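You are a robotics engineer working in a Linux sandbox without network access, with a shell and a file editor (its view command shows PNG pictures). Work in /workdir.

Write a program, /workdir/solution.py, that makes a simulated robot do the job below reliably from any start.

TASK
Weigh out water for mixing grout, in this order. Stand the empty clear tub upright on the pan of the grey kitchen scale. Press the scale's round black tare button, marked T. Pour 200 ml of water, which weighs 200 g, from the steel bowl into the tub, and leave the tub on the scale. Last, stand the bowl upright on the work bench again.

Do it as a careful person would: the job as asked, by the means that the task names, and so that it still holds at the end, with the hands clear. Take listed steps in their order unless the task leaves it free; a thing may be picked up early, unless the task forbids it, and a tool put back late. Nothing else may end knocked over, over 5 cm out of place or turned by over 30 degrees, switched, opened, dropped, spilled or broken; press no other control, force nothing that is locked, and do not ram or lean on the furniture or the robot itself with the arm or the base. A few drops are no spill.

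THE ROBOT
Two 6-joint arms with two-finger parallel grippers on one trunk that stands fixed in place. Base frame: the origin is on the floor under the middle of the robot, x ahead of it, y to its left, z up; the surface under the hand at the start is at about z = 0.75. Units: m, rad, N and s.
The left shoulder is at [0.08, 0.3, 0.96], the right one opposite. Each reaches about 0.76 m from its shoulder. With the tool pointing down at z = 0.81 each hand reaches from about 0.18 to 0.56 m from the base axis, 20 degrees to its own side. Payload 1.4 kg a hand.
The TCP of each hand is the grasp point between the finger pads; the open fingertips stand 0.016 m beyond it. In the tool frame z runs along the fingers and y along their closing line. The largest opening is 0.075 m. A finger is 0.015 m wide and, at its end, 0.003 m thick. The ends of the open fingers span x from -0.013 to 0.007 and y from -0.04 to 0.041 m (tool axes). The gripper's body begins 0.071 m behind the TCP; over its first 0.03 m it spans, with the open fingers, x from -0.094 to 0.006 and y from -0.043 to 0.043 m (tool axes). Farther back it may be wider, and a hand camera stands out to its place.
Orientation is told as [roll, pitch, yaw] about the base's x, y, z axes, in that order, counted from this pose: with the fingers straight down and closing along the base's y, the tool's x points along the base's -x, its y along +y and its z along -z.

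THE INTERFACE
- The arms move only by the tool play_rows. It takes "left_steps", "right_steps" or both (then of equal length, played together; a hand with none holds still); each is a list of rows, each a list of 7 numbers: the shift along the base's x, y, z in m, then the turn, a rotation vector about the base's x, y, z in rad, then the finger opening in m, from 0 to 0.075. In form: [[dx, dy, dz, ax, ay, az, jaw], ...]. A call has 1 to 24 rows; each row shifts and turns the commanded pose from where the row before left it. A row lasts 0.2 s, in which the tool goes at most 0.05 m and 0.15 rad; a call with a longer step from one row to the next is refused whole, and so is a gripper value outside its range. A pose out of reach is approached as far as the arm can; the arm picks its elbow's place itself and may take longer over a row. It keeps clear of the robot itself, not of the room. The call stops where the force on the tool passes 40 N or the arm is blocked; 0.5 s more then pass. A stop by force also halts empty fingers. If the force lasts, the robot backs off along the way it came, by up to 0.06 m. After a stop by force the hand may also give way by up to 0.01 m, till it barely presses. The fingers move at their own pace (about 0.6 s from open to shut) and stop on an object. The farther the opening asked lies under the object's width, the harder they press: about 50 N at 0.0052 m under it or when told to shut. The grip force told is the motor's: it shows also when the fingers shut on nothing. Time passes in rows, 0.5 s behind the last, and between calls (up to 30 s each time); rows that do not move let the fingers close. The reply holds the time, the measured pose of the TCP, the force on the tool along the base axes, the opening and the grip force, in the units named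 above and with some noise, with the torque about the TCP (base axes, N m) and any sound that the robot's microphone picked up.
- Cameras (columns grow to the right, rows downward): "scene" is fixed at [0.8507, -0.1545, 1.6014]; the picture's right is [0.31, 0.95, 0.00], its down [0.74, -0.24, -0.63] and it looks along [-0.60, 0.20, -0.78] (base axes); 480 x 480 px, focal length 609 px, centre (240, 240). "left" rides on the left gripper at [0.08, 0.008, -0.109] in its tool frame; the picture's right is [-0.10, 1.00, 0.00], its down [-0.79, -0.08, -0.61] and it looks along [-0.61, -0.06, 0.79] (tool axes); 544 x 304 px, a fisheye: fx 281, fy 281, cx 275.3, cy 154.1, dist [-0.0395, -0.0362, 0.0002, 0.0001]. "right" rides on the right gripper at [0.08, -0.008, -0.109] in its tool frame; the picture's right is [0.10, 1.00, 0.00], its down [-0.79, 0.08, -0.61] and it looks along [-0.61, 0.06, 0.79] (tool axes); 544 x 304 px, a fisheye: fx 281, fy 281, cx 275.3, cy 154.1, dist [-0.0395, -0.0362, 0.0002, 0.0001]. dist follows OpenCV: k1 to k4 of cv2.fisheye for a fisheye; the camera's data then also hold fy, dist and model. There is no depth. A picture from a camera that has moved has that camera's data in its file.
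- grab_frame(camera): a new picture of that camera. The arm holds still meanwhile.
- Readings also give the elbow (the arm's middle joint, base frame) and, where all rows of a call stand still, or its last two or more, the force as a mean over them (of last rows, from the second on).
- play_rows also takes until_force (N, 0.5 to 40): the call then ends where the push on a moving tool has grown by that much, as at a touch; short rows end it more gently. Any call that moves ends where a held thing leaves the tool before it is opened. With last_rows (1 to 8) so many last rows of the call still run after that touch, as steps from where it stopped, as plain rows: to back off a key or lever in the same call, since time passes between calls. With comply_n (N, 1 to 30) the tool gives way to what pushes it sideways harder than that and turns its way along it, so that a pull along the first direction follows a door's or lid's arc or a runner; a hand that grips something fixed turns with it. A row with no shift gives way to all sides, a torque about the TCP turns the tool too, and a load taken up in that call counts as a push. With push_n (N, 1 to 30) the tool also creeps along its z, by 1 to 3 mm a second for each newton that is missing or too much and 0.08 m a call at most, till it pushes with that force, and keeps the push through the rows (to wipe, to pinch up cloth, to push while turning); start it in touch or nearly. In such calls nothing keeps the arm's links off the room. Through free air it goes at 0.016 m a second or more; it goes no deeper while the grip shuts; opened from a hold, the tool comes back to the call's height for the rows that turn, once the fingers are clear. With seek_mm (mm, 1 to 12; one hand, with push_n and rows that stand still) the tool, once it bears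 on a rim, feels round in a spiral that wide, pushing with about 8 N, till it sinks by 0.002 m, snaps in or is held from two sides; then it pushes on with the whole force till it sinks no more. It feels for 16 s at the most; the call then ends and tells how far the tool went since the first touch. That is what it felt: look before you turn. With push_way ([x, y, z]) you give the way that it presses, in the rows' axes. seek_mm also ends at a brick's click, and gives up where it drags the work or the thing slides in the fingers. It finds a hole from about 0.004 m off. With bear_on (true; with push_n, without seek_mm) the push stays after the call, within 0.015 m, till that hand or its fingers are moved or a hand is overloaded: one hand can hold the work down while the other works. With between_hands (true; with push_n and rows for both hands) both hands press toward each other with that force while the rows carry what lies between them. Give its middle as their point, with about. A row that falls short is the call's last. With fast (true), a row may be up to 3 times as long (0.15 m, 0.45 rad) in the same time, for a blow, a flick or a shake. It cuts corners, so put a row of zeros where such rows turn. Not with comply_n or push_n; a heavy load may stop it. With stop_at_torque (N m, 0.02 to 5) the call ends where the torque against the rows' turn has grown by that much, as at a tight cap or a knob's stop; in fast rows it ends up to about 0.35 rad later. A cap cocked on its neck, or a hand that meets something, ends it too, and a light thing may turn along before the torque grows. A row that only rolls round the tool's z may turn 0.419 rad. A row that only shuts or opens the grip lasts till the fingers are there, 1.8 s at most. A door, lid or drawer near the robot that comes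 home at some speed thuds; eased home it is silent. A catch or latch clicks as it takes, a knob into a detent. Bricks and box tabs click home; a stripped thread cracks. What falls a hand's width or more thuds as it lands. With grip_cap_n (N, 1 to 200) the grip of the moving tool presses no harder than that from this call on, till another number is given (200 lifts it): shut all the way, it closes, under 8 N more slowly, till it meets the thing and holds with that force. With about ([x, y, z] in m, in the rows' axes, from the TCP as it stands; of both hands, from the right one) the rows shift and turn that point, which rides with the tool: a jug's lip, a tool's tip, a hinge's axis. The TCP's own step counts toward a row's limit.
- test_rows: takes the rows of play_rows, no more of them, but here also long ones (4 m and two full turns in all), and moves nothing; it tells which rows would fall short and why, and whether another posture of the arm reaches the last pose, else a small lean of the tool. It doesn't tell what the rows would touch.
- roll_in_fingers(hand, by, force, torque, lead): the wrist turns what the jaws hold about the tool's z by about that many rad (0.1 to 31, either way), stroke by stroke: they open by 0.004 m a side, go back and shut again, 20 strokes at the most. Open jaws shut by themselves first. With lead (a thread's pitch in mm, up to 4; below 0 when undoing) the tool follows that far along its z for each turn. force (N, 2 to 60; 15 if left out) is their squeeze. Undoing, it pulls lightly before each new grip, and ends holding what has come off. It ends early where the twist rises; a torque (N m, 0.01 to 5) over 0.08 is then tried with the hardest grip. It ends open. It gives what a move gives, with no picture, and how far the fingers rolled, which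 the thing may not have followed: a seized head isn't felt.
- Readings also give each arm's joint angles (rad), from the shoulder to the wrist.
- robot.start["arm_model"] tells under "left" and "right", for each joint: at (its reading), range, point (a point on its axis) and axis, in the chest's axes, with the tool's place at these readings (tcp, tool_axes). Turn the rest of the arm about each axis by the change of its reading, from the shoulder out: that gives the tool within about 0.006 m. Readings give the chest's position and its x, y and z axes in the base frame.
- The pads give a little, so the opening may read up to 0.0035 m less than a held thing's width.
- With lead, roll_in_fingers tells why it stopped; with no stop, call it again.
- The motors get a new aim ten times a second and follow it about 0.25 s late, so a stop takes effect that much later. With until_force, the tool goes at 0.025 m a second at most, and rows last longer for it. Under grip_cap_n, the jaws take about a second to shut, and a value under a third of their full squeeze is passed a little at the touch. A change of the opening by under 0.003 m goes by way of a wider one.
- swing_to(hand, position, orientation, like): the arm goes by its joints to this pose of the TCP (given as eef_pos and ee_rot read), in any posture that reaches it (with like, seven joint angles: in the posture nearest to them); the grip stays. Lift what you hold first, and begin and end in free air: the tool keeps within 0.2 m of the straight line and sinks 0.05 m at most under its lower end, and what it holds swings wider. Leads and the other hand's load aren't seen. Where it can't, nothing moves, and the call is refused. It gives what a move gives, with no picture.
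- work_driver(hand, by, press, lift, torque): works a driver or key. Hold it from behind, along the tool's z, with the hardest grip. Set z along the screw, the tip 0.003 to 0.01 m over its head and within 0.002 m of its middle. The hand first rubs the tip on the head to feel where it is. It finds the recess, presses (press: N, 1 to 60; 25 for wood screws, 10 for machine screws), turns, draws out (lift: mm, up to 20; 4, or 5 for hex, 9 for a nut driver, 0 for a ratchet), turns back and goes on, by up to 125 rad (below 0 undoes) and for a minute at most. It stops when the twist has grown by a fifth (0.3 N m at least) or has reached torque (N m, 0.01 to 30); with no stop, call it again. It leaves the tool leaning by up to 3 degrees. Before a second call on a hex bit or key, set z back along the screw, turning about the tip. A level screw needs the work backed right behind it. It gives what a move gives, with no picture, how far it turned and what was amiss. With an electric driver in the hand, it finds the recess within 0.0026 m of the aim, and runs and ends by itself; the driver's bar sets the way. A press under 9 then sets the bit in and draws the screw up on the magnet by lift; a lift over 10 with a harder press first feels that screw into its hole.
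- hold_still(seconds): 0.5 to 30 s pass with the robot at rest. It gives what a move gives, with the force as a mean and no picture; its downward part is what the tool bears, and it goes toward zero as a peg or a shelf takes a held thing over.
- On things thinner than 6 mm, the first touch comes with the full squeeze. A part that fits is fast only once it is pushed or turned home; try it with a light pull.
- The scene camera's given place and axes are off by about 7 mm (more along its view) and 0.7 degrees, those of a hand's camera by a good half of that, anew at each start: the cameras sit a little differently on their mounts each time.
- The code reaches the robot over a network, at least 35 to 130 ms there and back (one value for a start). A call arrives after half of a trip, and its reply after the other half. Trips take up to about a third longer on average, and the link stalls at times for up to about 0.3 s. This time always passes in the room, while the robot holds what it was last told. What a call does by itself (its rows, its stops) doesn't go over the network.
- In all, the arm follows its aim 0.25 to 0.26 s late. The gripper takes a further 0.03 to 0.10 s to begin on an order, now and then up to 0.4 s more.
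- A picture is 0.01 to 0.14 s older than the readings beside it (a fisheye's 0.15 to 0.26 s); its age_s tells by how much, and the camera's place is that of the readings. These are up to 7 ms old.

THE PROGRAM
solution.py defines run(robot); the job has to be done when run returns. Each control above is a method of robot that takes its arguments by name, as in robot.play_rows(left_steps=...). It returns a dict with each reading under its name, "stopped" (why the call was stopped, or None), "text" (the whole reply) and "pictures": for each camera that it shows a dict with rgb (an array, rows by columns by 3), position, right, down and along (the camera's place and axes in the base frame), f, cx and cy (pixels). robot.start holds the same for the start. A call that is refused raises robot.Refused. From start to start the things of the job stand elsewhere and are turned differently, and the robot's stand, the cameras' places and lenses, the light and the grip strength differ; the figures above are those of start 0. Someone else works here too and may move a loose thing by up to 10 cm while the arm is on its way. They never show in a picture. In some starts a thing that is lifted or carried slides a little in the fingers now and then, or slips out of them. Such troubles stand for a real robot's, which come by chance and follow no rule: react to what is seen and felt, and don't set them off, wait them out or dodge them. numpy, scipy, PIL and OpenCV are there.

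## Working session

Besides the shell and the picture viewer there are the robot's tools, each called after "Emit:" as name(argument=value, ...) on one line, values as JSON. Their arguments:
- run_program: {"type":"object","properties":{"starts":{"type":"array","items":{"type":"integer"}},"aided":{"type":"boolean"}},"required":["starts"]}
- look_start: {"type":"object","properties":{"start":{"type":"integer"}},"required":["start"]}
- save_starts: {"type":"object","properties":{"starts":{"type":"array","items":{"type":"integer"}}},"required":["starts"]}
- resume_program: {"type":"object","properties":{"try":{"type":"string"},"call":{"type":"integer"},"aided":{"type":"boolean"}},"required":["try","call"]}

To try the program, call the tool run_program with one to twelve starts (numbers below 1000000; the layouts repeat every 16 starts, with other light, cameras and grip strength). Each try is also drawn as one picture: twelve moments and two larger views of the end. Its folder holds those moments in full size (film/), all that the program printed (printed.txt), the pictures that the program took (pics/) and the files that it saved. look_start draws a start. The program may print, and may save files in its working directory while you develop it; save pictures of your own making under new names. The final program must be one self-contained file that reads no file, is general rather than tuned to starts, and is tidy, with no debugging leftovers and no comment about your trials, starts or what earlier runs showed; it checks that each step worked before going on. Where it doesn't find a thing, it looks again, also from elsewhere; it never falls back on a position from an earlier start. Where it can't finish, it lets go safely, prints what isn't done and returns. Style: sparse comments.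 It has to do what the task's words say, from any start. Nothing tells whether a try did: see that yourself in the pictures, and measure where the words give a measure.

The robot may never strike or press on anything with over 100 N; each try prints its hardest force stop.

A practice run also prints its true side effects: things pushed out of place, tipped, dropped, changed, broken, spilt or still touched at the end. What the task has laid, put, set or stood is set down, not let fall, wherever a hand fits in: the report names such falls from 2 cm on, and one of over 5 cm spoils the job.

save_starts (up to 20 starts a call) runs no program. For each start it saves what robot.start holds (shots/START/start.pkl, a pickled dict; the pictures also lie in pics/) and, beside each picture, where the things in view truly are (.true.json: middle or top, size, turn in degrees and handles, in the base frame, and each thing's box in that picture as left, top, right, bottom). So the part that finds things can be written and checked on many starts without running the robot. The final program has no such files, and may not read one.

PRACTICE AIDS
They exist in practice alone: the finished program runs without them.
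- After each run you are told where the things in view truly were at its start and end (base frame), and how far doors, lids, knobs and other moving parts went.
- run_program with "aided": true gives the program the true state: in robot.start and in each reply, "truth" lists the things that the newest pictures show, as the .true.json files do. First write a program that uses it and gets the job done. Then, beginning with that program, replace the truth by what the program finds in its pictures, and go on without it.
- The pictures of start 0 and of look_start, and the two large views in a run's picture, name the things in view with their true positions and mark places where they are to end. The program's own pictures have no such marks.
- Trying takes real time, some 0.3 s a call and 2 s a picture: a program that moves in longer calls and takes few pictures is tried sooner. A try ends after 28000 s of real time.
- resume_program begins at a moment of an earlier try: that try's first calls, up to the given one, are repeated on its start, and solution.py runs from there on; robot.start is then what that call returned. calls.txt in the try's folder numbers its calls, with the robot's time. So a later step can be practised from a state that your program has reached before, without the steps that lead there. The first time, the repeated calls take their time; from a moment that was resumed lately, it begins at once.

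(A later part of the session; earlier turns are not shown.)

View /tmp/sheet031.png

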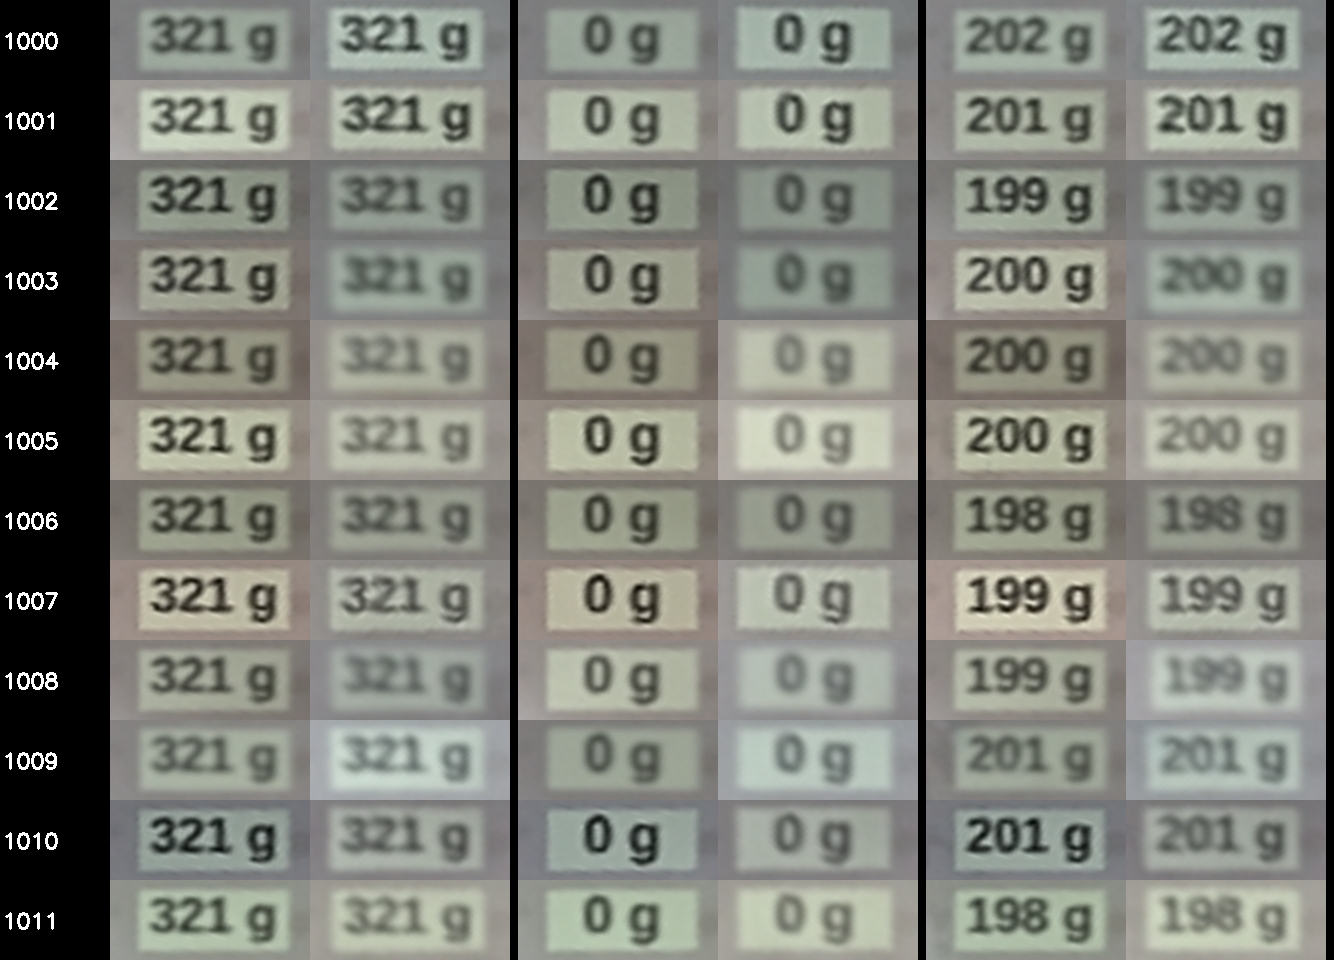

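Emit:
run_program(starts=[2004,2005,2006,2007,31412,31413,31414,31415,77777,123456,500009,999998])

```text
start 2004: the program ran to its end; ended at 213 s after 141 calls; force stops 0; side effects: none; picture: runs/032_start2004/film.png
truly, at the start (base frame, m): reject tub middle [0.455, 0.301, 0.808], turned 71.0 degrees; kitchen scale pan top [0.538, -0.02, 0.768], turned -90.0 degrees; kitchen scale tare button middle [0.434, -0.075, 0.769], slid to -0.0 (shut 0.0, open 0.002); water bowl middle [0.423, -0.332, 0.795], turned 175.0 degrees; work bench top [0.698, 0.187, 0.75], turned -90.0 degrees; sponge middle [0.665, -0.375, 0.766]; kitchen scale middle [0.52, -0.02, 0.759], turned -90.0 degrees; mosaic sample board middle [0.695, -0.205, 0.756], turned -90.0 degrees; red cover mould middle [0.768, 0.285, 0.754], turned -90.0 degrees; marble tile middle [0.737, 0.539, 0.756], turned 97.0 degrees
truly, at the end (base frame, m): reject tub middle [0.534, -0.022, 0.826], turned 88.0 degrees; kitchen scale pan top [0.538, -0.02, 0.768], turned -90.0 degrees; kitchen scale tare button middle [0.434, -0.075, 0.769], slid to -0.0 (shut 0.0, open 0.002); water bowl middle [0.428, -0.271, 0.795], turned 163.0 degrees; work bench top [0.698, 0.187, 0.75], turned -90.0 degrees; kitchen scale middle [0.52, -0.02, 0.759], turned -90.0 degrees; red cover mould middle [0.768, 0.285, 0.754], turned -90.0 degrees; sponge middle [0.665, -0.375, 0.766]; mosaic sample board middle [0.695, -0.205, 0.756], turned -90.0 degrees
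truly, parts that move: kitchen scale tare button slides from 0 (shut) to 2 (open) mm: -0 at the start, -0 to 0.9 on the way, -0 at the end
The scale shows 198 g.

start 2005: the program ran to its end; ended at 215 s after 149 calls; force stops 0; side effects: none; picture: runs/032_start2005/film.png
truly, at the start (base frame, m): reject tub middle [0.388, 0.177, 0.808], turned 55.0 degrees; kitchen scale pan top [0.488, -0.07, 0.768], turned -90.0 degrees; kitchen scale tare button middle [0.384, -0.125, 0.769], slid to -0.0 (shut 0.0, open 0.002); water bowl middle [0.441, -0.415, 0.795], turned -93.0 degrees; work bench top [0.648, 0.137, 0.75], turned -90.0 degrees; kitchen scale middle [0.47, -0.07, 0.759], turned -90.0 degrees; sponge middle [0.615, -0.425, 0.766]; mosaic sample board middle [0.645, -0.255, 0.756], turned -90.0 degrees; red cover mould middle [0.718, 0.235, 0.754], turned -90.0 degrees; marble tile middle [0.687, 0.489, 0.756], turned 97.0 degrees; marble tile middle [0.681, 0.54, 0.756], turned 7.0 degrees; marble chip middle [0.775, -0.285, 0.752], turned -20.0 degrees; marble tile middle [0.738, 0.495, 0.756], turned 97.0 degrees; marble tile middle [0.675, 0.591, 0.756], turned -83.0 degrees; marble tile middle [0.731, 0.546, 0.756], turned 97.0 degrees
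truly, at the end (base frame, m): reject tub middle [0.485, -0.071, 0.826], turned 90.0 degrees; kitchen scale pan top [0.488, -0.07, 0.768], turned -90.0 degrees; kitchen scale tare button middle [0.384, -0.125, 0.769], slid to -0.0 (shut 0.0, open 0.002); water bowl middle [0.382, -0.304, 0.795], turned -95.0 degrees; work bench top [0.648, 0.137, 0.75], turned -90.0 degrees; kitchen scale middle [0.47, -0.07, 0.759], turned -90.0 degrees; sponge middle [0.615, -0.425, 0.766]; mosaic sample board middle [0.645, -0.255, 0.756], turned -90.0 degrees; red cover mould middle [0.718, 0.235, 0.754], turned -90.0 degrees
truly, parts that move: kitchen scale tare button slides from 0 (shut) to 2 (open) mm: -0 at the start, -0 to 1.3 on the way, -0 at the end
The scale shows 199 g.

start 2006: the program ran to its end; ended at 196 s after 133 calls; force stops 0; side effects: none; picture: runs/032_start2006/film.png
truly, at the start (base frame, m): reject tub middle [0.399, 0.267, 0.808], turned -134.0 degrees; kitchen scale pan top [0.488, -0.07, 0.768], turned -90.0 degrees; kitchen scale tare button middle [0.384, -0.125, 0.769], slid to -0.0 (shut 0.0, open 0.002); water bowl middle [0.369, -0.323, 0.795], turned -88.0 degrees; work bench top [0.648, 0.137, 0.75], turned -90.0 degrees; kitchen scale middle [0.47, -0.07, 0.759], turned -90.0 degrees; sponge middle [0.615, -0.425, 0.766]; mosaic sample board middle [0.645, -0.255, 0.756], turned -90.0 degrees; red cover mould middle [0.718, 0.235, 0.754], turned -90.0 degrees; marble tile middle [0.687, 0.489, 0.756], turned 97.0 degrees; marble tile middle [0.681, 0.54, 0.756], turned 7.0 degrees; marble tile middle [0.738, 0.495, 0.756], turned 97.0 degrees; marble tile middle [0.675, 0.591, 0.756], turned -83.0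 degrees; marble tile middle [0.731, 0.546, 0.756], turned 97.0 degrees
truly, at the end (base frame, m): reject tub middle [0.484, -0.07, 0.826], turned -90.0 degrees; kitchen scale pan top [0.488, -0.07, 0.768], turned -90.0 degrees; kitchen scale tare button middle [0.384, -0.125, 0.769], slid to -0.0 (shut 0.0, open 0.002); water bowl middle [0.364, -0.319, 0.795], turned -86.0 degrees; work bench top [0.648, 0.137, 0.75], turned -90.0 degrees; kitchen scale middle [0.47, -0.07, 0.759], turned -90.0 degrees; sponge middle [0.615, -0.425, 0.766]; mosaic sample board middle [0.645, -0.255, 0.756], turned -90.0 degrees; red cover mould middle [0.718, 0.235, 0.754], turned -90.0 degrees
truly, parts that move: kitchen scale tare button slides from 0 (shut) to 2 (open) mm: -0 at the start, -0 to 1.3 on the way, -0 at the end
The scale shows 201 g.

start 2007: the program ran to its end; ended at 232 s after 148 calls; force stops 0; side effects: none; picture: runs/032_start2007/film.png
truly, at the start (base frame, m): reject tub middle [0.396, 0.247, 0.808], turned 101.0 degrees; kitchen scale pan top [0.488, -0.07, 0.768], turned -90.0 degrees; kitchen scale tare button middle [0.384, -0.125, 0.769], slid to -0.0 (shut 0.0, open 0.002); water bowl middle [0.391, -0.335, 0.795], turned 73.0 degrees; work bench top [0.648, 0.137, 0.75], turned -90.0 degrees; kitchen scale middle [0.47, -0.07, 0.759], turned -90.0 degrees; sponge middle [0.615, -0.425, 0.766]; mosaic sample board middle [0.645, -0.255, 0.756], turned -90.0 degrees; red cover mould middle [0.718, 0.235, 0.754], turned -90.0 degrees; marble tile middle [0.687, 0.489, 0.756], turned 97.0 degrees; marble tile middle [0.681, 0.54, 0.756], turned 7.0 degrees; marble tile middle [0.738, 0.495, 0.756], turned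 97.0 degrees; marble tile middle [0.675, 0.591, 0.756], turned -83.0 degrees; marble tile middle [0.731, 0.546, 0.756], turned 97.0 degrees
truly, at the end (base frame, m): reject tub middle [0.484, -0.068, 0.826], turned 90.0 degrees; kitchen scale pan top [0.488, -0.07, 0.768], turned -90.0 degrees; kitchen scale tare button middle [0.384, -0.125, 0.769], slid to -0.0 (shut 0.0, open 0.002); water bowl middle [0.377, -0.308, 0.795], turned 79.0 degrees; work bench top [0.648, 0.137, 0.75], turned -90.0 degrees; kitchen scale middle [0.47, -0.07, 0.759], turned -90.0 degrees; sponge middle [0.615, -0.425, 0.766]; mosaic sample board middle [0.645, -0.255, 0.756], turned -90.0 degrees; red cover mould middle [0.718, 0.235, 0.754], turned -90.0 degrees
truly, parts that move: kitchen scale tare button slides from 0 (shut) to 2 (open) mm: -0 at the start, -0 to 2 on the way, -0 at the end
The scale shows 208 g.

start 31412: the program ran to its end; ended at 221 s after 143 calls; force stops 0; side effects: none; picture: runs/032_start31412/film.png
truly, at the start (base frame, m): reject tub middle [0.455, 0.301, 0.808], turned 71.0 degrees; kitchen scale pan top [0.538, -0.02, 0.768], turned -90.0 degrees; kitchen scale tare button middle [0.434, -0.075, 0.769], slid to -0.0 (shut 0.0, open 0.002); water bowl middle [0.423, -0.332, 0.795], turned 175.0 degrees; work bench top [0.698, 0.187, 0.75], turned -90.0 degrees; sponge middle [0.665, -0.375, 0.766]; kitchen scale middle [0.52, -0.02, 0.759], turned -90.0 degrees; mosaic sample board middle [0.695, -0.205, 0.756], turned -90.0 degrees; red cover mould middle [0.768, 0.285, 0.754], turned -90.0 degrees; marble tile middle [0.737, 0.539, 0.756], turned 97.0 degrees
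truly, at the end (base frame, m): reject tub middle [0.528, -0.02, 0.826], turned 89.0 degrees; kitchen scale pan top [0.538, -0.02, 0.768], turned -90.0 degrees; kitchen scale tare button middle [0.434, -0.075, 0.769], slid to -0.0 (shut 0.0, open 0.002); water bowl middle [0.435, -0.261, 0.795], turned 164.0 degrees; work bench top [0.698, 0.187, 0.75], turned -90.0 degrees; kitchen scale middle [0.52, -0.02, 0.759], turned -90.0 degrees; red cover mould middle [0.768, 0.285, 0.754], turned -90.0 degrees; mosaic sample board middle [0.695, -0.205, 0.756], turned -90.0 degrees; sponge middle [0.665, -0.375, 0.766]
truly, parts that move: kitchen scale tare button slides from 0 (shut) to 2 (open) mm: -0 at the start, -0 to 0.8 on the way, -0 at the end
The scale shows 199 g.

start 31413: the program ran to its end; ended at 237 s after 156 calls; force stops 0; side effects: none; picture: runs/032_start31413/film.png
truly, at the start (base frame, m): reject tub middle [0.388, 0.177, 0.808], turned 55.0 degrees; kitchen scale pan top [0.488, -0.07, 0.768], turned -90.0 degrees; kitchen scale tare button middle [0.384, -0.125, 0.769], slid to -0.0 (shut 0.0, open 0.002); water bowl middle [0.441, -0.415, 0.795], turned -93.0 degrees; work bench top [0.648, 0.137, 0.75], turned -90.0 degrees; kitchen scale middle [0.47, -0.07, 0.759], turned -90.0 degrees; sponge middle [0.615, -0.425, 0.766]; mosaic sample board middle [0.645, -0.255, 0.756], turned -90.0 degrees; red cover mould middle [0.718, 0.235, 0.754], turned -90.0 degrees; marble tile middle [0.687, 0.489, 0.756], turned 97.0 degrees; marble tile middle [0.681, 0.54, 0.756], turned 7.0 degrees; marble chip middle [0.775, -0.285, 0.752], turned -20.0 degrees; marble tile middle [0.738, 0.495, 0.756], turned 97.0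 degrees; marble tile middle [0.675, 0.591, 0.756], turned -83.0 degrees; marble tile middle [0.731, 0.546, 0.756], turned 97.0 degrees
truly, at the end (base frame, m): reject tub middle [0.487, -0.067, 0.826], turned 90.0 degrees; kitchen scale pan top [0.488, -0.07, 0.768], turned -90.0 degrees; kitchen scale tare button middle [0.384, -0.125, 0.769], slid to -0.0 (shut 0.0, open 0.002); water bowl middle [0.391, -0.308, 0.795], turned -101.0 degrees; work bench top [0.648, 0.137, 0.75], turned -90.0 degrees; kitchen scale middle [0.47, -0.07, 0.759], turned -90.0 degrees; sponge middle [0.615, -0.425, 0.766]; mosaic sample board middle [0.645, -0.255, 0.756], turned -90.0 degrees; red cover mould middle [0.718, 0.235, 0.754], turned -90.0 degrees
truly, parts that move: kitchen scale tare button slides from 0 (shut) to 2 (open) mm: -0 at the start, -0 to 1 on the way, -0 at the end
The scale shows 199 g.

start 31414: the program ran to its end; ended at 197 s after 133 calls; force stops 0; side effects: none; picture: runs/032_start31414/film.png
truly, at the start (base frame, m): reject tub middle [0.399, 0.267, 0.808], turned -134.0 degrees; kitchen scale pan top [0.488, -0.07, 0.768], turned -90.0 degrees; kitchen scale tare button middle [0.384, -0.125, 0.769], slid to -0.0 (shut 0.0, open 0.002); water bowl middle [0.369, -0.323, 0.795], turned -88.0 degrees; work bench top [0.648, 0.137, 0.75], turned -90.0 degrees; kitchen scale middle [0.47, -0.07, 0.759], turned -90.0 degrees; sponge middle [0.615, -0.425, 0.766]; mosaic sample board middle [0.645, -0.255, 0.756], turned -90.0 degrees; red cover mould middle [0.718, 0.235, 0.754], turned -90.0 degrees; marble tile middle [0.687, 0.489, 0.756], turned 97.0 degrees; marble tile middle [0.681, 0.54, 0.756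], turned 7.0 degrees; marble tile middle [0.738, 0.495, 0.756], turned 97.0 degrees; marble tile middle [0.675, 0.591, 0.756], turned -83.0 degrees; marble tile middle [0.731, 0.546, 0.756], turned 97.0 degrees
truly, at the end (base frame, m): reject tub middle [0.487, -0.072, 0.826], turned -90.0 degrees; kitchen scale pan top [0.488, -0.07, 0.768], turned -90.0 degrees; kitchen scale tare button middle [0.384, -0.125, 0.769], slid to -0.0 (shut 0.0, open 0.002); water bowl middle [0.37, -0.326, 0.795], turned -91.0 degrees; work bench top [0.648, 0.137, 0.75], turned -90.0 degrees; kitchen scale middle [0.47, -0.07, 0.759], turned -90.0 degrees; sponge middle [0.615, -0.425, 0.766]; mosaic sample board middle [0.645, -0.255, 0.756], turned -90.0 degrees; red cover mould middle [0.718, 0.235, 0.754], turned -90.0 degrees
truly, parts that move: kitchen scale tare button slides from 0 (shut) to 2 (open) mm: -0 at the start, -0 to 2 on the way, -0 at the end
The scale shows 198 g.

start 31415: the program ran to its end; ended at 297 s after 199 calls; force stops 0; side effects: none; picture: runs/032_start31415/film.png
truly, at the start (base frame, m): reject tub middle [0.396, 0.247, 0.808], turned 101.0 degrees; kitchen scale pan top [0.488, -0.07, 0.768], turned -90.0 degrees; kitchen scale tare button middle [0.384, -0.125, 0.769], slid to -0.0 (shut 0.0, open 0.002); water bowl middle [0.391, -0.335, 0.795], turned 73.0 degrees; work bench top [0.648, 0.137, 0.75], turned -90.0 degrees; kitchen scale middle [0.47, -0.07, 0.759], turned -90.0 degrees; sponge middle [0.615, -0.425, 0.766]; mosaic sample board middle [0.645, -0.255, 0.756], turned -90.0 degrees; red cover mould middle [0.718, 0.235, 0.754], turned -90.0 degrees; marble tile middle [0.687, 0.489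, 0.756], turned 97.0 degrees; marble tile middle [0.681, 0.54, 0.756], turned 7.0 degrees; marble tile middle [0.738, 0.495, 0.756], turned 97.0 degrees; marble tile middle [0.675, 0.591, 0.756], turned -83.0 degrees; marble tile middle [0.731, 0.546, 0.756], turned 97.0 degrees
truly, at the end (base frame, m): reject tub middle [0.486, -0.069, 0.826], turned 91.0 degrees; kitchen scale pan top [0.488, -0.07, 0.768], turned -90.0 degrees; kitchen scale tare button middle [0.384, -0.125, 0.769], slid to -0.0 (shut 0.0, open 0.002); water bowl middle [0.4, -0.319, 0.795], turned 62.0 degrees; work bench top [0.648, 0.137, 0.75], turned -90.0 degrees; kitchen scale middle [0.47, -0.07, 0.759], turned -90.0 degrees; red cover mould middle [0.718, 0.235, 0.754], turned -90.0 degrees; mosaic sample board middle [0.645, -0.255, 0.756], turned -90.0 degrees; sponge middle [0.615, -0.425, 0.766]
truly, parts that move: kitchen scale tare button slides from 0 (shut) to 2 (open) mm: -0 at the start, -0 to 1.2 on the way, -0 at the end
The scale shows 202 g.

start 77777: the program ran to its end; ended at 293 s after 216 calls; force stops 0; side effects: none; picture: runs/032_start77777/film.png
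truly, at the start (base frame, m): reject tub middle [0.35, 0.229, 0.808], turned -119.0 degrees; kitchen scale pan top [0.438, -0.02, 0.768], turned -90.0 degrees; kitchen scale tare button middle [0.334, -0.075, 0.769], slid to -0.0 (shut 0.0, open 0.002); water bowl middle [0.354, -0.302, 0.795], turned -131.0 degrees; work bench top [0.598, 0.187, 0.75], turned -90.0 degrees; sponge middle [0.565, -0.375, 0.766]; mosaic sample board middle [0.595, -0.205, 0.756], turned -90.0 degrees; marble chip middle [0.515, -0.1, 0.752], turned 120.0 degrees; red cover mould middle [0.668, 0.285, 0.754], turned -90.0 degrees; kitchen scale middle [0.42, -0.02, 0.759], turned -90.0 degrees; marble chip middle [0.725, -0.235, 0.752], turned -20.0 degrees; marble tile middle [0.637, 0.539, 0.756], turned 97.0 degrees; marble tile middle [0.631, 0.59, 0.756], turned 7.0 degrees; marble tile middle [0.688, 0.545, 0.756], turned 97.0 degrees; marble tile middle [0.625, 0.641, 0.756], turned -83.0 degrees; marble tile middle [0.681, 0.596, 0.756], turned 97.0 degrees
truly, at the end (base frame, m): reject tub middle [0.439, -0.017, 0.826], turned -87.0 degrees; kitchen scale pan top [0.438, -0.02, 0.768], turned -90.0 degrees; kitchen scale tare button middle [0.334, -0.075, 0.769], slid to -0.0 (shut 0.0, open 0.002); water bowl middle [0.384, -0.26, 0.795], turned -137.0 degrees; work bench top [0.598, 0.187, 0.75], turned -90.0 degrees; kitchen scale middle [0.42, -0.02, 0.759], turned -90.0 degrees; sponge middle [0.565, -0.375, 0.766]; mosaic sample board middle [0.595, -0.205, 0.756], turned -90.0 degrees; red cover mould middle [0.668, 0.285, 0.754], turned -90.0 degrees
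truly, parts that move: kitchen scale tare button slides from 0 (shut) to 2 (open) mm: -0 at the start, -0 to 1.3 on the way, -0 at the end
The scale shows 201 g.

start 123456: the program ran to its end; ended at 415 s after 253 calls; force stops 0; side effects: none; picture: runs/032_start123456/film.png
truly, at the start (base frame, m): reject tub middle [0.359, 0.258, 0.808], turned 42.0 degrees; kitchen scale pan top [0.438, -0.07, 0.768], turned -90.0 degrees; kitchen scale tare button middle [0.334, -0.125, 0.769], slid to -0.0 (shut 0.0, open 0.002); water bowl middle [0.333, -0.281, 0.795], turned 82.0 degrees; work bench top [0.598, 0.137, 0.75], turned -90.0 degrees; mosaic sample board middle [0.595, -0.255, 0.756], turned -90.0 degrees; sponge middle [0.565, -0.425, 0.766]; kitchen scale middle [0.42, -0.07, 0.759], turned -90.0 degrees; red cover mould middle [0.668, 0.235, 0.754], turned -90.0 degrees; marble tile middle [0.637, 0.489, 0.756], turned 97.0 degrees; marble tile middle [0.631, 0.54, 0.756], turned 7.0 degrees; marble tile middle [0.688, 0.495, 0.756], turned 97.0 degrees; marble tile middle [0.625, 0.591, 0.756], turned -83.0 degrees; marble tile middle [0.681, 0.546, 0.756], turned 97.0 degrees; marble tile middle [0.739, 0.501, 0.756], turned 7.0 degrees; marble tile middle [0.675, 0.597, 0.756], turned 97.0 degrees
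truly, at the end (base frame, m): reject tub middle [0.433, -0.067, 0.826], turned 89.0 degrees; kitchen scale pan top [0.438, -0.07, 0.768], turned -90.0 degrees; kitchen scale tare button middle [0.334, -0.125, 0.769], slid to -0.0 (shut 0.0, open 0.002); water bowl middle [0.404, -0.285, 0.795], turned 42.0 degrees; work bench top [0.598, 0.137, 0.75], turned -90.0 degrees; kitchen scale middle [0.42, -0.07, 0.759], turned -90.0 degrees; sponge middle [0.565, -0.425, 0.766]; mosaic sample board middle [0.595, -0.255, 0.756], turned -90.0 degrees; red cover mould middle [0.668, 0.235, 0.754], turned -90.0 degrees
truly, parts that move: kitchen scale tare button slides from 0 (shut) to 2 (open) mm: -0 at the start, -0 to 1.8 on the way, -0 at the end
The scale shows 198 g.

start 500009: the program ran to its end; ended at 214 s after 143 calls; force stops 0; side effects: none; picture: runs/032_start500009/film.png
truly, at the start (base frame, m): reject tub middle [0.332, 0.146, 0.808], turned 161.0 degrees; kitchen scale pan top [0.438, -0.07, 0.768], turned -90.0 degrees; kitchen scale tare button middle [0.334, -0.125, 0.769], slid to -0.0 (shut 0.0, open 0.002); water bowl middle [0.364, -0.355, 0.795], turned -26.0 degrees; work bench top [0.598, 0.137, 0.75], turned -90.0 degrees; mosaic sample board middle [0.595, -0.255, 0.756], turned -90.0 degrees; sponge middle [0.565, -0.425, 0.766]; kitchen scale middle [0.42, -0.07, 0.759], turned -90.0 degrees; red cover mould middle [0.668, 0.235, 0.754], turned -90.0 degrees; marble tile middle [0.637, 0.489, 0.756], turned 97.0 degrees; marble tile middle [0.631, 0.54, 0.756], turned 7.0 degrees; marble tile middle [0.688, 0.495, 0.756], turned 97.0 degrees; marble tile middle [0.625, 0.591, 0.756], turned -83.0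 degrees; marble tile middle [0.681, 0.546, 0.756], turned 97.0 degrees; marble chip middle [0.74, -0.105, 0.752], turned -90.0 degrees; marble tile middle [0.739, 0.501, 0.756], turned 7.0 degrees
truly, at the end (base frame, m): reject tub middle [0.433, -0.066, 0.826], turned -180.0 degrees; kitchen scale pan top [0.438, -0.07, 0.768], turned -90.0 degrees; kitchen scale tare button middle [0.334, -0.125, 0.769], slid to -0.0 (shut 0.0, open 0.002); water bowl middle [0.375, -0.321, 0.795], turned -38.0 degrees; work bench top [0.598, 0.137, 0.75], turned -90.0 degrees; kitchen scale middle [0.42, -0.07, 0.759], turned -90.0 degrees; sponge middle [0.565, -0.425, 0.766]; mosaic sample board middle [0.595, -0.255, 0.756], turned -90.0 degrees; red cover mould middle [0.668, 0.235, 0.754], turned -90.0 degrees
truly, parts that move: kitchen scale tare button slides from 0 (shut) to 2 (open) mm: -0 at the start, -0 to 1.5 on the way, -0 at the end
The scale shows 200 g.

start 999998: the program ran to its end; ended at 229 s after 147 calls; force stops 0; side effects: none; picture: runs/032_start999998/film.png
truly, at the start (base frame, m): reject tub middle [0.414, 0.15, 0.808], turned -125.0 degrees; kitchen scale pan top [0.488, -0.07, 0.768], turned -90.0 degrees; kitchen scale tare button middle [0.384, -0.125, 0.769], slid to -0.0 (shut 0.0, open 0.002); water bowl middle [0.388, -0.332, 0.795], turned 81.0 degrees; work bench top [0.648, 0.137, 0.75], turned -90.0 degrees; kitchen scale middle [0.47, -0.07, 0.759], turned -90.0 degrees; sponge middle [0.615, -0.425, 0.766]; mosaic sample board middle [0.645, -0.255, 0.756], turned -90.0 degrees; red cover mould middle [0.718, 0.235, 0.754], turned -90.0 degrees; marble tile middle [0.687, 0.489, 0.756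], turned 97.0 degrees; marble tile middle [0.681, 0.54, 0.756], turned 7.0 degrees; marble tile middle [0.738, 0.495, 0.756], turned 97.0 degrees; marble tile middle [0.675, 0.591, 0.756], turned -83.0 degrees; marble tile middle [0.731, 0.546, 0.756], turned 97.0 degrees
truly, at the end (base frame, m): reject tub middle [0.484, -0.069, 0.826], turned -90.0 degrees; kitchen scale pan top [0.488, -0.07, 0.768], turned -90.0 degrees; kitchen scale tare button middle [0.384, -0.125, 0.769], slid to -0.0 (shut 0.0, open 0.002); water bowl middle [0.373, -0.31, 0.795], turned 79.0 degrees; work bench top [0.648, 0.137, 0.75], turned -90.0 degrees; kitchen scale middle [0.47, -0.07, 0.759], turned -90.0 degrees; sponge middle [0.615, -0.425, 0.766]; mosaic sample board middle [0.645, -0.255, 0.756], turned -90.0 degrees; red cover mould middle [0.718, 0.235, 0.754], turned -90.0 degrees
truly, parts that move: kitchen scale tare button slides from 0 (shut) to 2 (open) mm: -0 at the start, -0 to 1.5 on the way, -0 at the end
The scale shows 200 g.
```

```bash
cd /workdir/dev; python sheet.py /tmp/sheet032.png 032; for s in 2007 31415 77777 123456; do echo == $s; awk '{printf "%s:%s:%s ", $1,$2,substr($4,1,4)}' ../runs/032_start$s/calls.txt | fold -w 200; echo; done
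```

```text
== 2007
1:1.4:play 2:3.4:play 3:3.5:grab 4:3.7:grab 5:3.8:grab 6:18.5:test 7:20.9:play 8:21.0:grab 9:21.2:grab 10:27.1:test 11:29.5:play 12:30.7:play 13:32.5:play 14:33.7:play 15:33.9:grab 16:34.0:grab 17:42.
1:play 18:42.2:grab 19:42.4:grab 20:51.1:play 21:51.2:grab 22:51.4:grab 23:58.6:play 24:59.7:play 25:62.9:play 26:64.3:play 27:66.4:play 28:67.5:play 29:69.6:play 30:69.7:grab 31:69.8:grab 32:69.9:gra
b 33:85.7:play 34:85.8:grab 35:89.0:play 36:90.1:play 37:91.1:play 38:91.9:play 39:94.1:play 40:97.3:play 41:100.1:play 42:100.3:grab 43:100.4:grab 44:100.5:grab 45:104.8:test 46:106.8:play 47:108.1:p
lay 48:108.2:grab 49:111.4:play 50:113.8:play 51:115.2:play 52:116.3:play 53:117.9:play 54:119.1:play 55:120.5:play 56:122.0:play 57:125.2:play 58:127.1:play 59:129.3:play 60:131.1:play 61:131.3:grab 
62:131.4:grab 63:131.5:grab 64:136.0:test 65:140.5:play 66:141.7:play 67:141.8:grab 68:143.3:grab 69:146.5:play 70:148.9:play 71:150.1:play 72:151.2:play 73:153.4:play 74:154.6:play 75:157.8:play 76:1
58.8:play 77:159.0:grab 78:165.5:play 79:166.3:play 80:170.0:play 81:171.0:play 82:172.2:play 83:172.3:grab 84:172.8:grab 85:173.8:play 86:174.0:grab 87:175.0:play 88:175.1:grab 89:176.2:play 90:176.3
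:grab 91:177.4:play 92:177.5:grab 93:178.4:play 94:178.6:grab 95:179.6:play 96:179.7:grab 97:180.6:play 98:180.7:grab 99:181.7:play 100:181.8:grab 101:182.8:play 102:182.9:grab 103:183.8:play 104:183.
9:grab 105:184.9:play 106:185.0:grab 107:185.9:play 108:186.0:grab 109:187.0:play 110:187.2:grab 111:188.3:play 112:190.9:hold 113:191.0:grab 114:192.4:play 115:192.5:grab 116:193.8:play 117:193.9:gra
b 118:194.8:play 119:194.9:grab 120:195.8:play 121:195.9:grab 122:196.9:play 123:197.0:grab 124:198.0:play 125:198.1:grab 126:199.0:play 127:199.2:grab 128:200.1:play 129:200.2:grab 130:201.3:play 131
:203.9:hold 132:204.1:grab 133:205.4:play 134:207.6:play 135:208.6:play 136:209.4:play 137:214.7:play 138:215.5:play 139:219.1:play 140:220.1:play 141:222.9:play 142:223.9:play 143:226.1:play 144:229.
0:play 145:231.9:play 146:232.0:grab 147:232.1:grab 148:232.2:grab 
== 31415
1:1.4:play 2:3.3:play 3:3.4:grab 4:3.4:grab 5:3.5:grab 6:16.0:test 7:18.3:play 8:18.4:grab 9:18.4:grab 10:22.1:test 11:24.5:play 12:25.7:play 13:27.4:play 14:28.6:play 15:28.6:grab 16:28.7:grab 17:35.
6:play 18:35.7:grab 19:35.7:grab 20:43.4:play 21:43.5:grab 22:43.5:grab 23:49.4:play 24:50.3:play 25:53.7:play 26:54.8:play 27:56.8:play 28:57.8:play 29:59.7:play 30:59.8:grab 31:59.8:grab 32:59.9:gra
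b 33:74.4:play 34:74.5:grab 35:77.8:play 36:78.8:play 37:79.8:play 38:80.5:play 39:82.7:play 40:86.0:play 41:88.7:play 42:88.8:grab 43:88.8:grab 44:88.9:grab 45:94.6:test 46:96.6:play 47:97.8:play 48:
97.8:grab 49:100.4:play 50:102.8:play 51:104.0:play 52:104.9:play 53:106.5:play 54:107.7:play 55:109.1:play 56:110.5:play 57:113.6:play 58:115.6:play 59:117.8:play 60:119.5:play 61:119.6:grab 62:119.7
:grab 63:119.7:grab 64:124.2:test 65:128.8:play 66:130.0:play 67:130.0:grab 68:131.4:grab 69:134.2:play 70:136.6:play 71:137.7:play 72:138.7:play 73:140.9:play 74:142.1:play 75:144.5:play 76:149.1:pla
y 77:152.7:play 78:155.8:play 79:158.8:play 80:160.1:play 81:164.1:play 82:165.7:play 83:167.3:play 84:171.0:play 85:172.0:play 86:174.0:play 87:174.7:swin 88:175.5:swin 89:178.3:play 90:181.0:play 91
:181.1:grab 92:181.1:grab 93:181.2:grab 94:191.7:play 95:191.8:grab 96:191.8:grab 97:191.9:grab 98:196.9:test 99:201.3:play 100:202.5:play 101:202.6:grab 102:203.9:grab 103:206.5:play 104:208.9:play 1
05:210.5:play 106:211.4:play 107:213.6:play 108:215.0:play 109:218.1:play 110:219.1:play 111:219.1:grab 112:225.2:play 113:226.3:play 114:229.9:play 115:230.9:play 116:232.1:play 117:232.1:grab 118:23
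3.1:play 119:233.1:grab 120:234.1:play 121:234.2:grab 122:234.5:grab 123:235.3:play 124:235.4:grab 125:236.3:play 126:236.3:grab 127:237.2:play 128:237.2:grab 129:238.1:play 130:238.1:grab 131:239.0:p
lay 132:239.0:grab 133:239.9:play 134:239.9:grab 135:240.8:play 136:240.9:grab 137:241.7:play 138:241.8:grab 139:242.7:play 140:242.7:grab 141:243.6:play 142:243.7:grab 143:244.5:play 144:244.6:grab 1
45:245.4:play 146:245.5:grab 147:246.4:play 148:246.4:grab 149:247.5:play 150:250.0:hold 151:250.1:grab 152:251.3:play 153:251.4:grab 154:252.2:play 155:252.3:grab 156:253.2:play 157:253.2:grab 158:25
4.1:play 159:254.1:grab 160:255.0:play 161:255.0:grab 162:255.9:play 163:255.9:grab 164:256.8:play 165:256.9:grab 166:257.7:play 167:257.8:grab 168:258.6:play 169:258.7:grab 170:259.6:play 171:259.6:g
rab 172:260.5:play 173:260.5:grab 174:261.5:play 175:261.6:grab 176:261.8:grab 177:262.0:grab 178:262.3:grab 179:262.5:grab 180:264.5:play 181:266.7:play 182:267.6:play 183:268.6:play 184:274.1:play 1
85:275.0:play 186:278.6:play 187:279.7:play 188:282.7:play 189:283.7:play 190:285.9:play 191:288.7:play 192:291.5:play 193:291.5:grab 194:291.6:grab 195:291.6:grab 196:297.0:play 197:297.1:grab 198:29
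7.1:grab 199:297.1:grab 
== 77777
1:1.4:play 2:3.3:play 3:3.4:grab 4:3.4:grab 5:3.5:grab 6:15.4:test 7:18.0:play 8:18.0:grab 9:18.1:grab 10:22.0:test 11:24.3:play 12:25.5:play 13:27.2:play 14:28.4:play 15:28.4:grab 16:28.5:grab 17:33.
4:play 18:33.4:grab 19:33.5:grab 20:40.0:play 21:40.0:grab 22:40.0:grab 23:45.3:play 24:46.1:play 25:49.2:play 26:50.4:play 27:52.3:play 28:53.3:play 29:55.0:play 30:55.1:grab 31:55.1:grab 32:55.2:gra
b 33:69.6:play 34:69.7:grab 35:72.8:play 36:73.8:play 37:74.7:play 38:75.5:play 39:76.2:play 40:77.0:play 41:77.8:play 42:78.5:play 43:79.3:play 44:81.7:play 45:81.7:grab 46:85.0:play 47:85.7:play 48:
86.7:play 49:87.4:play 50:88.2:play 51:89.0:play 52:89.7:play 53:90.5:play 54:91.2:play 55:93.6:play 56:93.6:grab 57:97.1:play 58:98.0:play 59:99.0:play 60:99.7:play 61:100.5:play 62:101.2:play 63:102
.0:play 64:102.8:play 65:103.5:play 66:105.9:play 67:106.0:grab 68:109.5:play 69:110.4:play 70:111.4:play 71:112.2:play 72:113.0:play 73:113.7:play 74:114.5:play 75:115.2:play 76:116.0:play 77:118.3:p
lay 78:121.5:play 79:124.3:play 80:124.3:grab 81:124.4:grab 82:124.4:grab 83:128.4:play 84:128.4:grab 85:128.5:grab 86:128.6:grab 87:143.5:play 88:143.6:grab 89:146.8:play 90:147.9:play 91:148.9:play 
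92:149.7:play 93:150.4:play 94:151.2:play 95:153.3:play 96:156.5:play 97:159.3:play 98:159.3:grab 99:159.4:grab 100:159.4:grab 101:165.8:test 102:167.7:play 103:168.9:play 104:168.9:grab 105:171.1:pla
y 106:173.5:play 107:174.6:play 108:175.6:play 109:177.2:play 110:178.3:play 111:180.1:play 112:181.6:play 113:184.8:play 114:185.8:play 115:187.9:play 116:189.9:play 117:189.9:grab 118:190.0:grab 119
:190.0:grab 120:194.4:test 121:198.8:play 122:199.9:play 123:199.9:grab 124:201.6:grab 125:204.8:play 126:207.2:play 127:208.3:play 128:209.3:play 129:211.5:play 130:212.8:play 131:216.1:play 132:217.
2:play 133:217.2:grab 134:224.1:play 135:225.1:play 136:228.6:play 137:229.6:play 138:230.6:play 139:230.6:grab 140:231.1:grab 141:232.1:play 142:232.1:grab 143:233.1:play 144:233.2:grab 145:234.1:pla
y 146:234.1:grab 147:235.1:play 148:235.2:grab 149:236.1:play 150:236.1:grab 151:237.1:play 152:237.2:grab 153:238.1:play 154:238.1:grab 155:239.0:play 156:239.0:grab 157:240.0:play 158:240.1:grab 159
:241.1:play 160:241.2:grab 161:242.1:play 162:242.1:grab 163:243.0:play 164:243.0:grab 165:243.9:play 166:243.9:grab 167:244.8:play 168:244.8:grab 169:245.7:play 170:245.8:grab 171:246.6:play 172:246.
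7:grab 173:247.6:play 174:247.6:grab 175:248.5:play 176:248.6:grab 177:249.4:play 178:249.5:grab 179:250.6:play 180:253.1:hold 181:253.2:grab 182:254.3:play 183:254.4:grab 184:255.3:play 185:255.3:gra
b 186:256.2:play 187:256.2:grab 188:257.1:play 189:257.2:grab 190:258.0:play 191:258.1:grab 192:258.9:play 193:259.0:grab 194:259.8:play 195:259.9:grab 196:260.7:play 197:260.8:grab 198:261.8:play 199
:264.4:hold 200:264.4:grab 201:266.1:play 202:268.3:play 203:269.2:play 204:270.2:play 205:275.4:play 206:276.3:play 207:279.9:play 208:280.6:play 209:283.6:play 210:284.8:play 211:286.9:play 212:289.
7:play 213:292.4:play 214:292.5:grab 215:292.5:grab 216:292.6:grab 
== 123456
1:1.4:play 2:3.4:play 3:3.4:grab 4:3.5:grab 5:3.5:grab 6:18.6:test 7:21.8:play 8:21.9:grab 9:21.9:grab 10:28.1:test 11:30.5:play 12:31.9:play 13:33.6:play 14:34.8:play 15:34.9:grab 16:34.9:grab 17:42.
8:play 18:42.8:grab 19:42.9:grab 20:51.2:play 21:51.3:grab 22:51.4:grab 23:58.9:play 24:59.7:play 25:62.9:play 26:64.0:play 27:66.0:play 28:67.0:play 29:69.1:play 30:69.2:grab 31:69.2:grab 32:69.3:gra
b 33:85.1:play 34:85.2:grab 35:87.9:play 36:88.8:play 37:89.8:play 38:91.8:play 39:95.0:play 40:97.7:play 41:97.8:grab 42:97.8:grab 43:97.9:grab 44:102.2:test 45:103.7:play 46:104.9:play 47:105.0:grab
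 48:107.8:play 49:110.2:play 50:111.3:play 51:112.3:play 52:113.8:play 53:115.0:play 54:116.6:play 55:117.6:play 56:120.3:play 57:122.2:play 58:124.3:play 59:126.3:play 60:126.3:grab 61:126.4:grab 62:
126.5:grab 63:131.1:test 64:135.4:play 65:136.6:play 66:136.7:grab 67:138.5:grab 68:141.4:play 69:143.8:play 70:144.9:play 71:145.9:play 72:148.1:play 73:149.8:play 74:152.5:play 75:156.5:play 76:158.
1:play 77:160.0:play 78:161.0:play 79:165.1:play 80:166.7:play 81:167.8:play 82:172.4:play 83:174.2:play 84:176.4:play 85:177.1:swin 86:177.9:swin 87:180.7:play 88:183.5:play 89:183.5:grab 90:183.6:gr
ab 91:183.7:grab 92:194.3:play 93:194.3:grab 94:194.4:grab 95:194.5:grab 96:197.8:test 97:202.3:play 98:203.5:play 99:203.5:grab 100:204.9:grab 101:207.8:play 102:210.1:play 103:211.3:play 104:212.3:p
lay 105:214.4:play 106:215.8:play 107:218.3:play 108:222.3:play 109:223.7:play 110:225.6:play 111:227.1:play 112:229.9:play 113:231.1:play 114:235.1:play 115:236.9:play 116:238.4:play 117:242.3:play 1
18:243.7:play 119:245.9:play 120:246.7:swin 121:247.4:swin 122:250.4:play 123:253.2:play 124:253.2:grab 125:253.3:grab 126:253.4:grab 127:258.8:play 128:258.9:grab 129:258.9:grab 130:259.0:grab 131:26
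1.2:test 132:263.2:play 133:264.4:play 134:264.4:grab 135:266.4:play 136:268.8:play 137:270.0:play 138:270.9:play 139:272.5:play 140:273.7:play 141:275.2:play 142:276.6:play 143:279.6:play 144:281.4:p
lay 145:283.6:play 146:285.6:play 147:285.6:grab 148:285.7:grab 149:285.7:grab 150:288.0:test 151:292.4:play 152:293.5:play 153:293.6:grab 154:294.2:grab 155:296.7:play 156:299.0:play 157:300.2:play 1
58:301.2:play 159:303.4:play 160:304.7:play 161:305.9:play 162:307.1:play 163:309.8:play 164:310.8:play 165:313.0:play 166:315.7:play 167:318.5:play 168:318.6:grab 169:318.6:grab 170:318.7:grab 171:32
4.2:play 172:324.2:grab 173:324.3:grab 174:324.4:grab 175:326.6:test 176:330.9:play 177:332.1:play 178:332.1:grab 179:333.0:grab 180:335.4:play 181:337.8:play 182:338.9:play 183:339.9:play 184:342.1:p
lay 185:343.6:play 186:346.8:play 187:348.0:play 188:348.0:grab 189:353.7:play 190:354.8:play 191:358.4:play 192:359.4:play 193:360.6:play 194:360.6:grab 195:360.9:grab 196:361.8:play 197:361.8:grab 1
98:362.7:play 199:362.8:grab 200:363.7:play 201:363.8:grab 202:364.6:play 203:364.7:grab 204:365.6:play 205:365.6:grab 206:366.5:play 207:366.6:grab 208:367.5:play 209:367.6:grab 210:368.4:play 211:36
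8.5:grab 212:369.4:play 213:369.4:grab 214:370.3:play 215:370.4:grab 216:371.2:play 217:371.3:grab 218:372.2:play 219:372.2:grab 220:373.3:play 221:375.9:hold 222:375.9:grab 223:377.2:play 224:377.2:g
rab 225:378.1:play 226:378.2:grab 227:379.0:play 228:379.1:grab 229:380.0:play 230:380.0:grab 231:380.9:play 232:381.0:grab 233:381.9:play 234:381.9:grab 235:383.0:play 236:385.6:hold 237:385.6:grab 2
38:386.9:play 239:389.2:play 240:390.1:play 241:391.4:play 242:396.6:play 243:397.6:play 244:401.2:play 245:402.2:play 246:406.0:play 247:407.1:play 248:409.2:play 249:412.0:play 250:414.8:play 251:41
4.8:grab 252:414.9:grab 253:415.0:grab 
```

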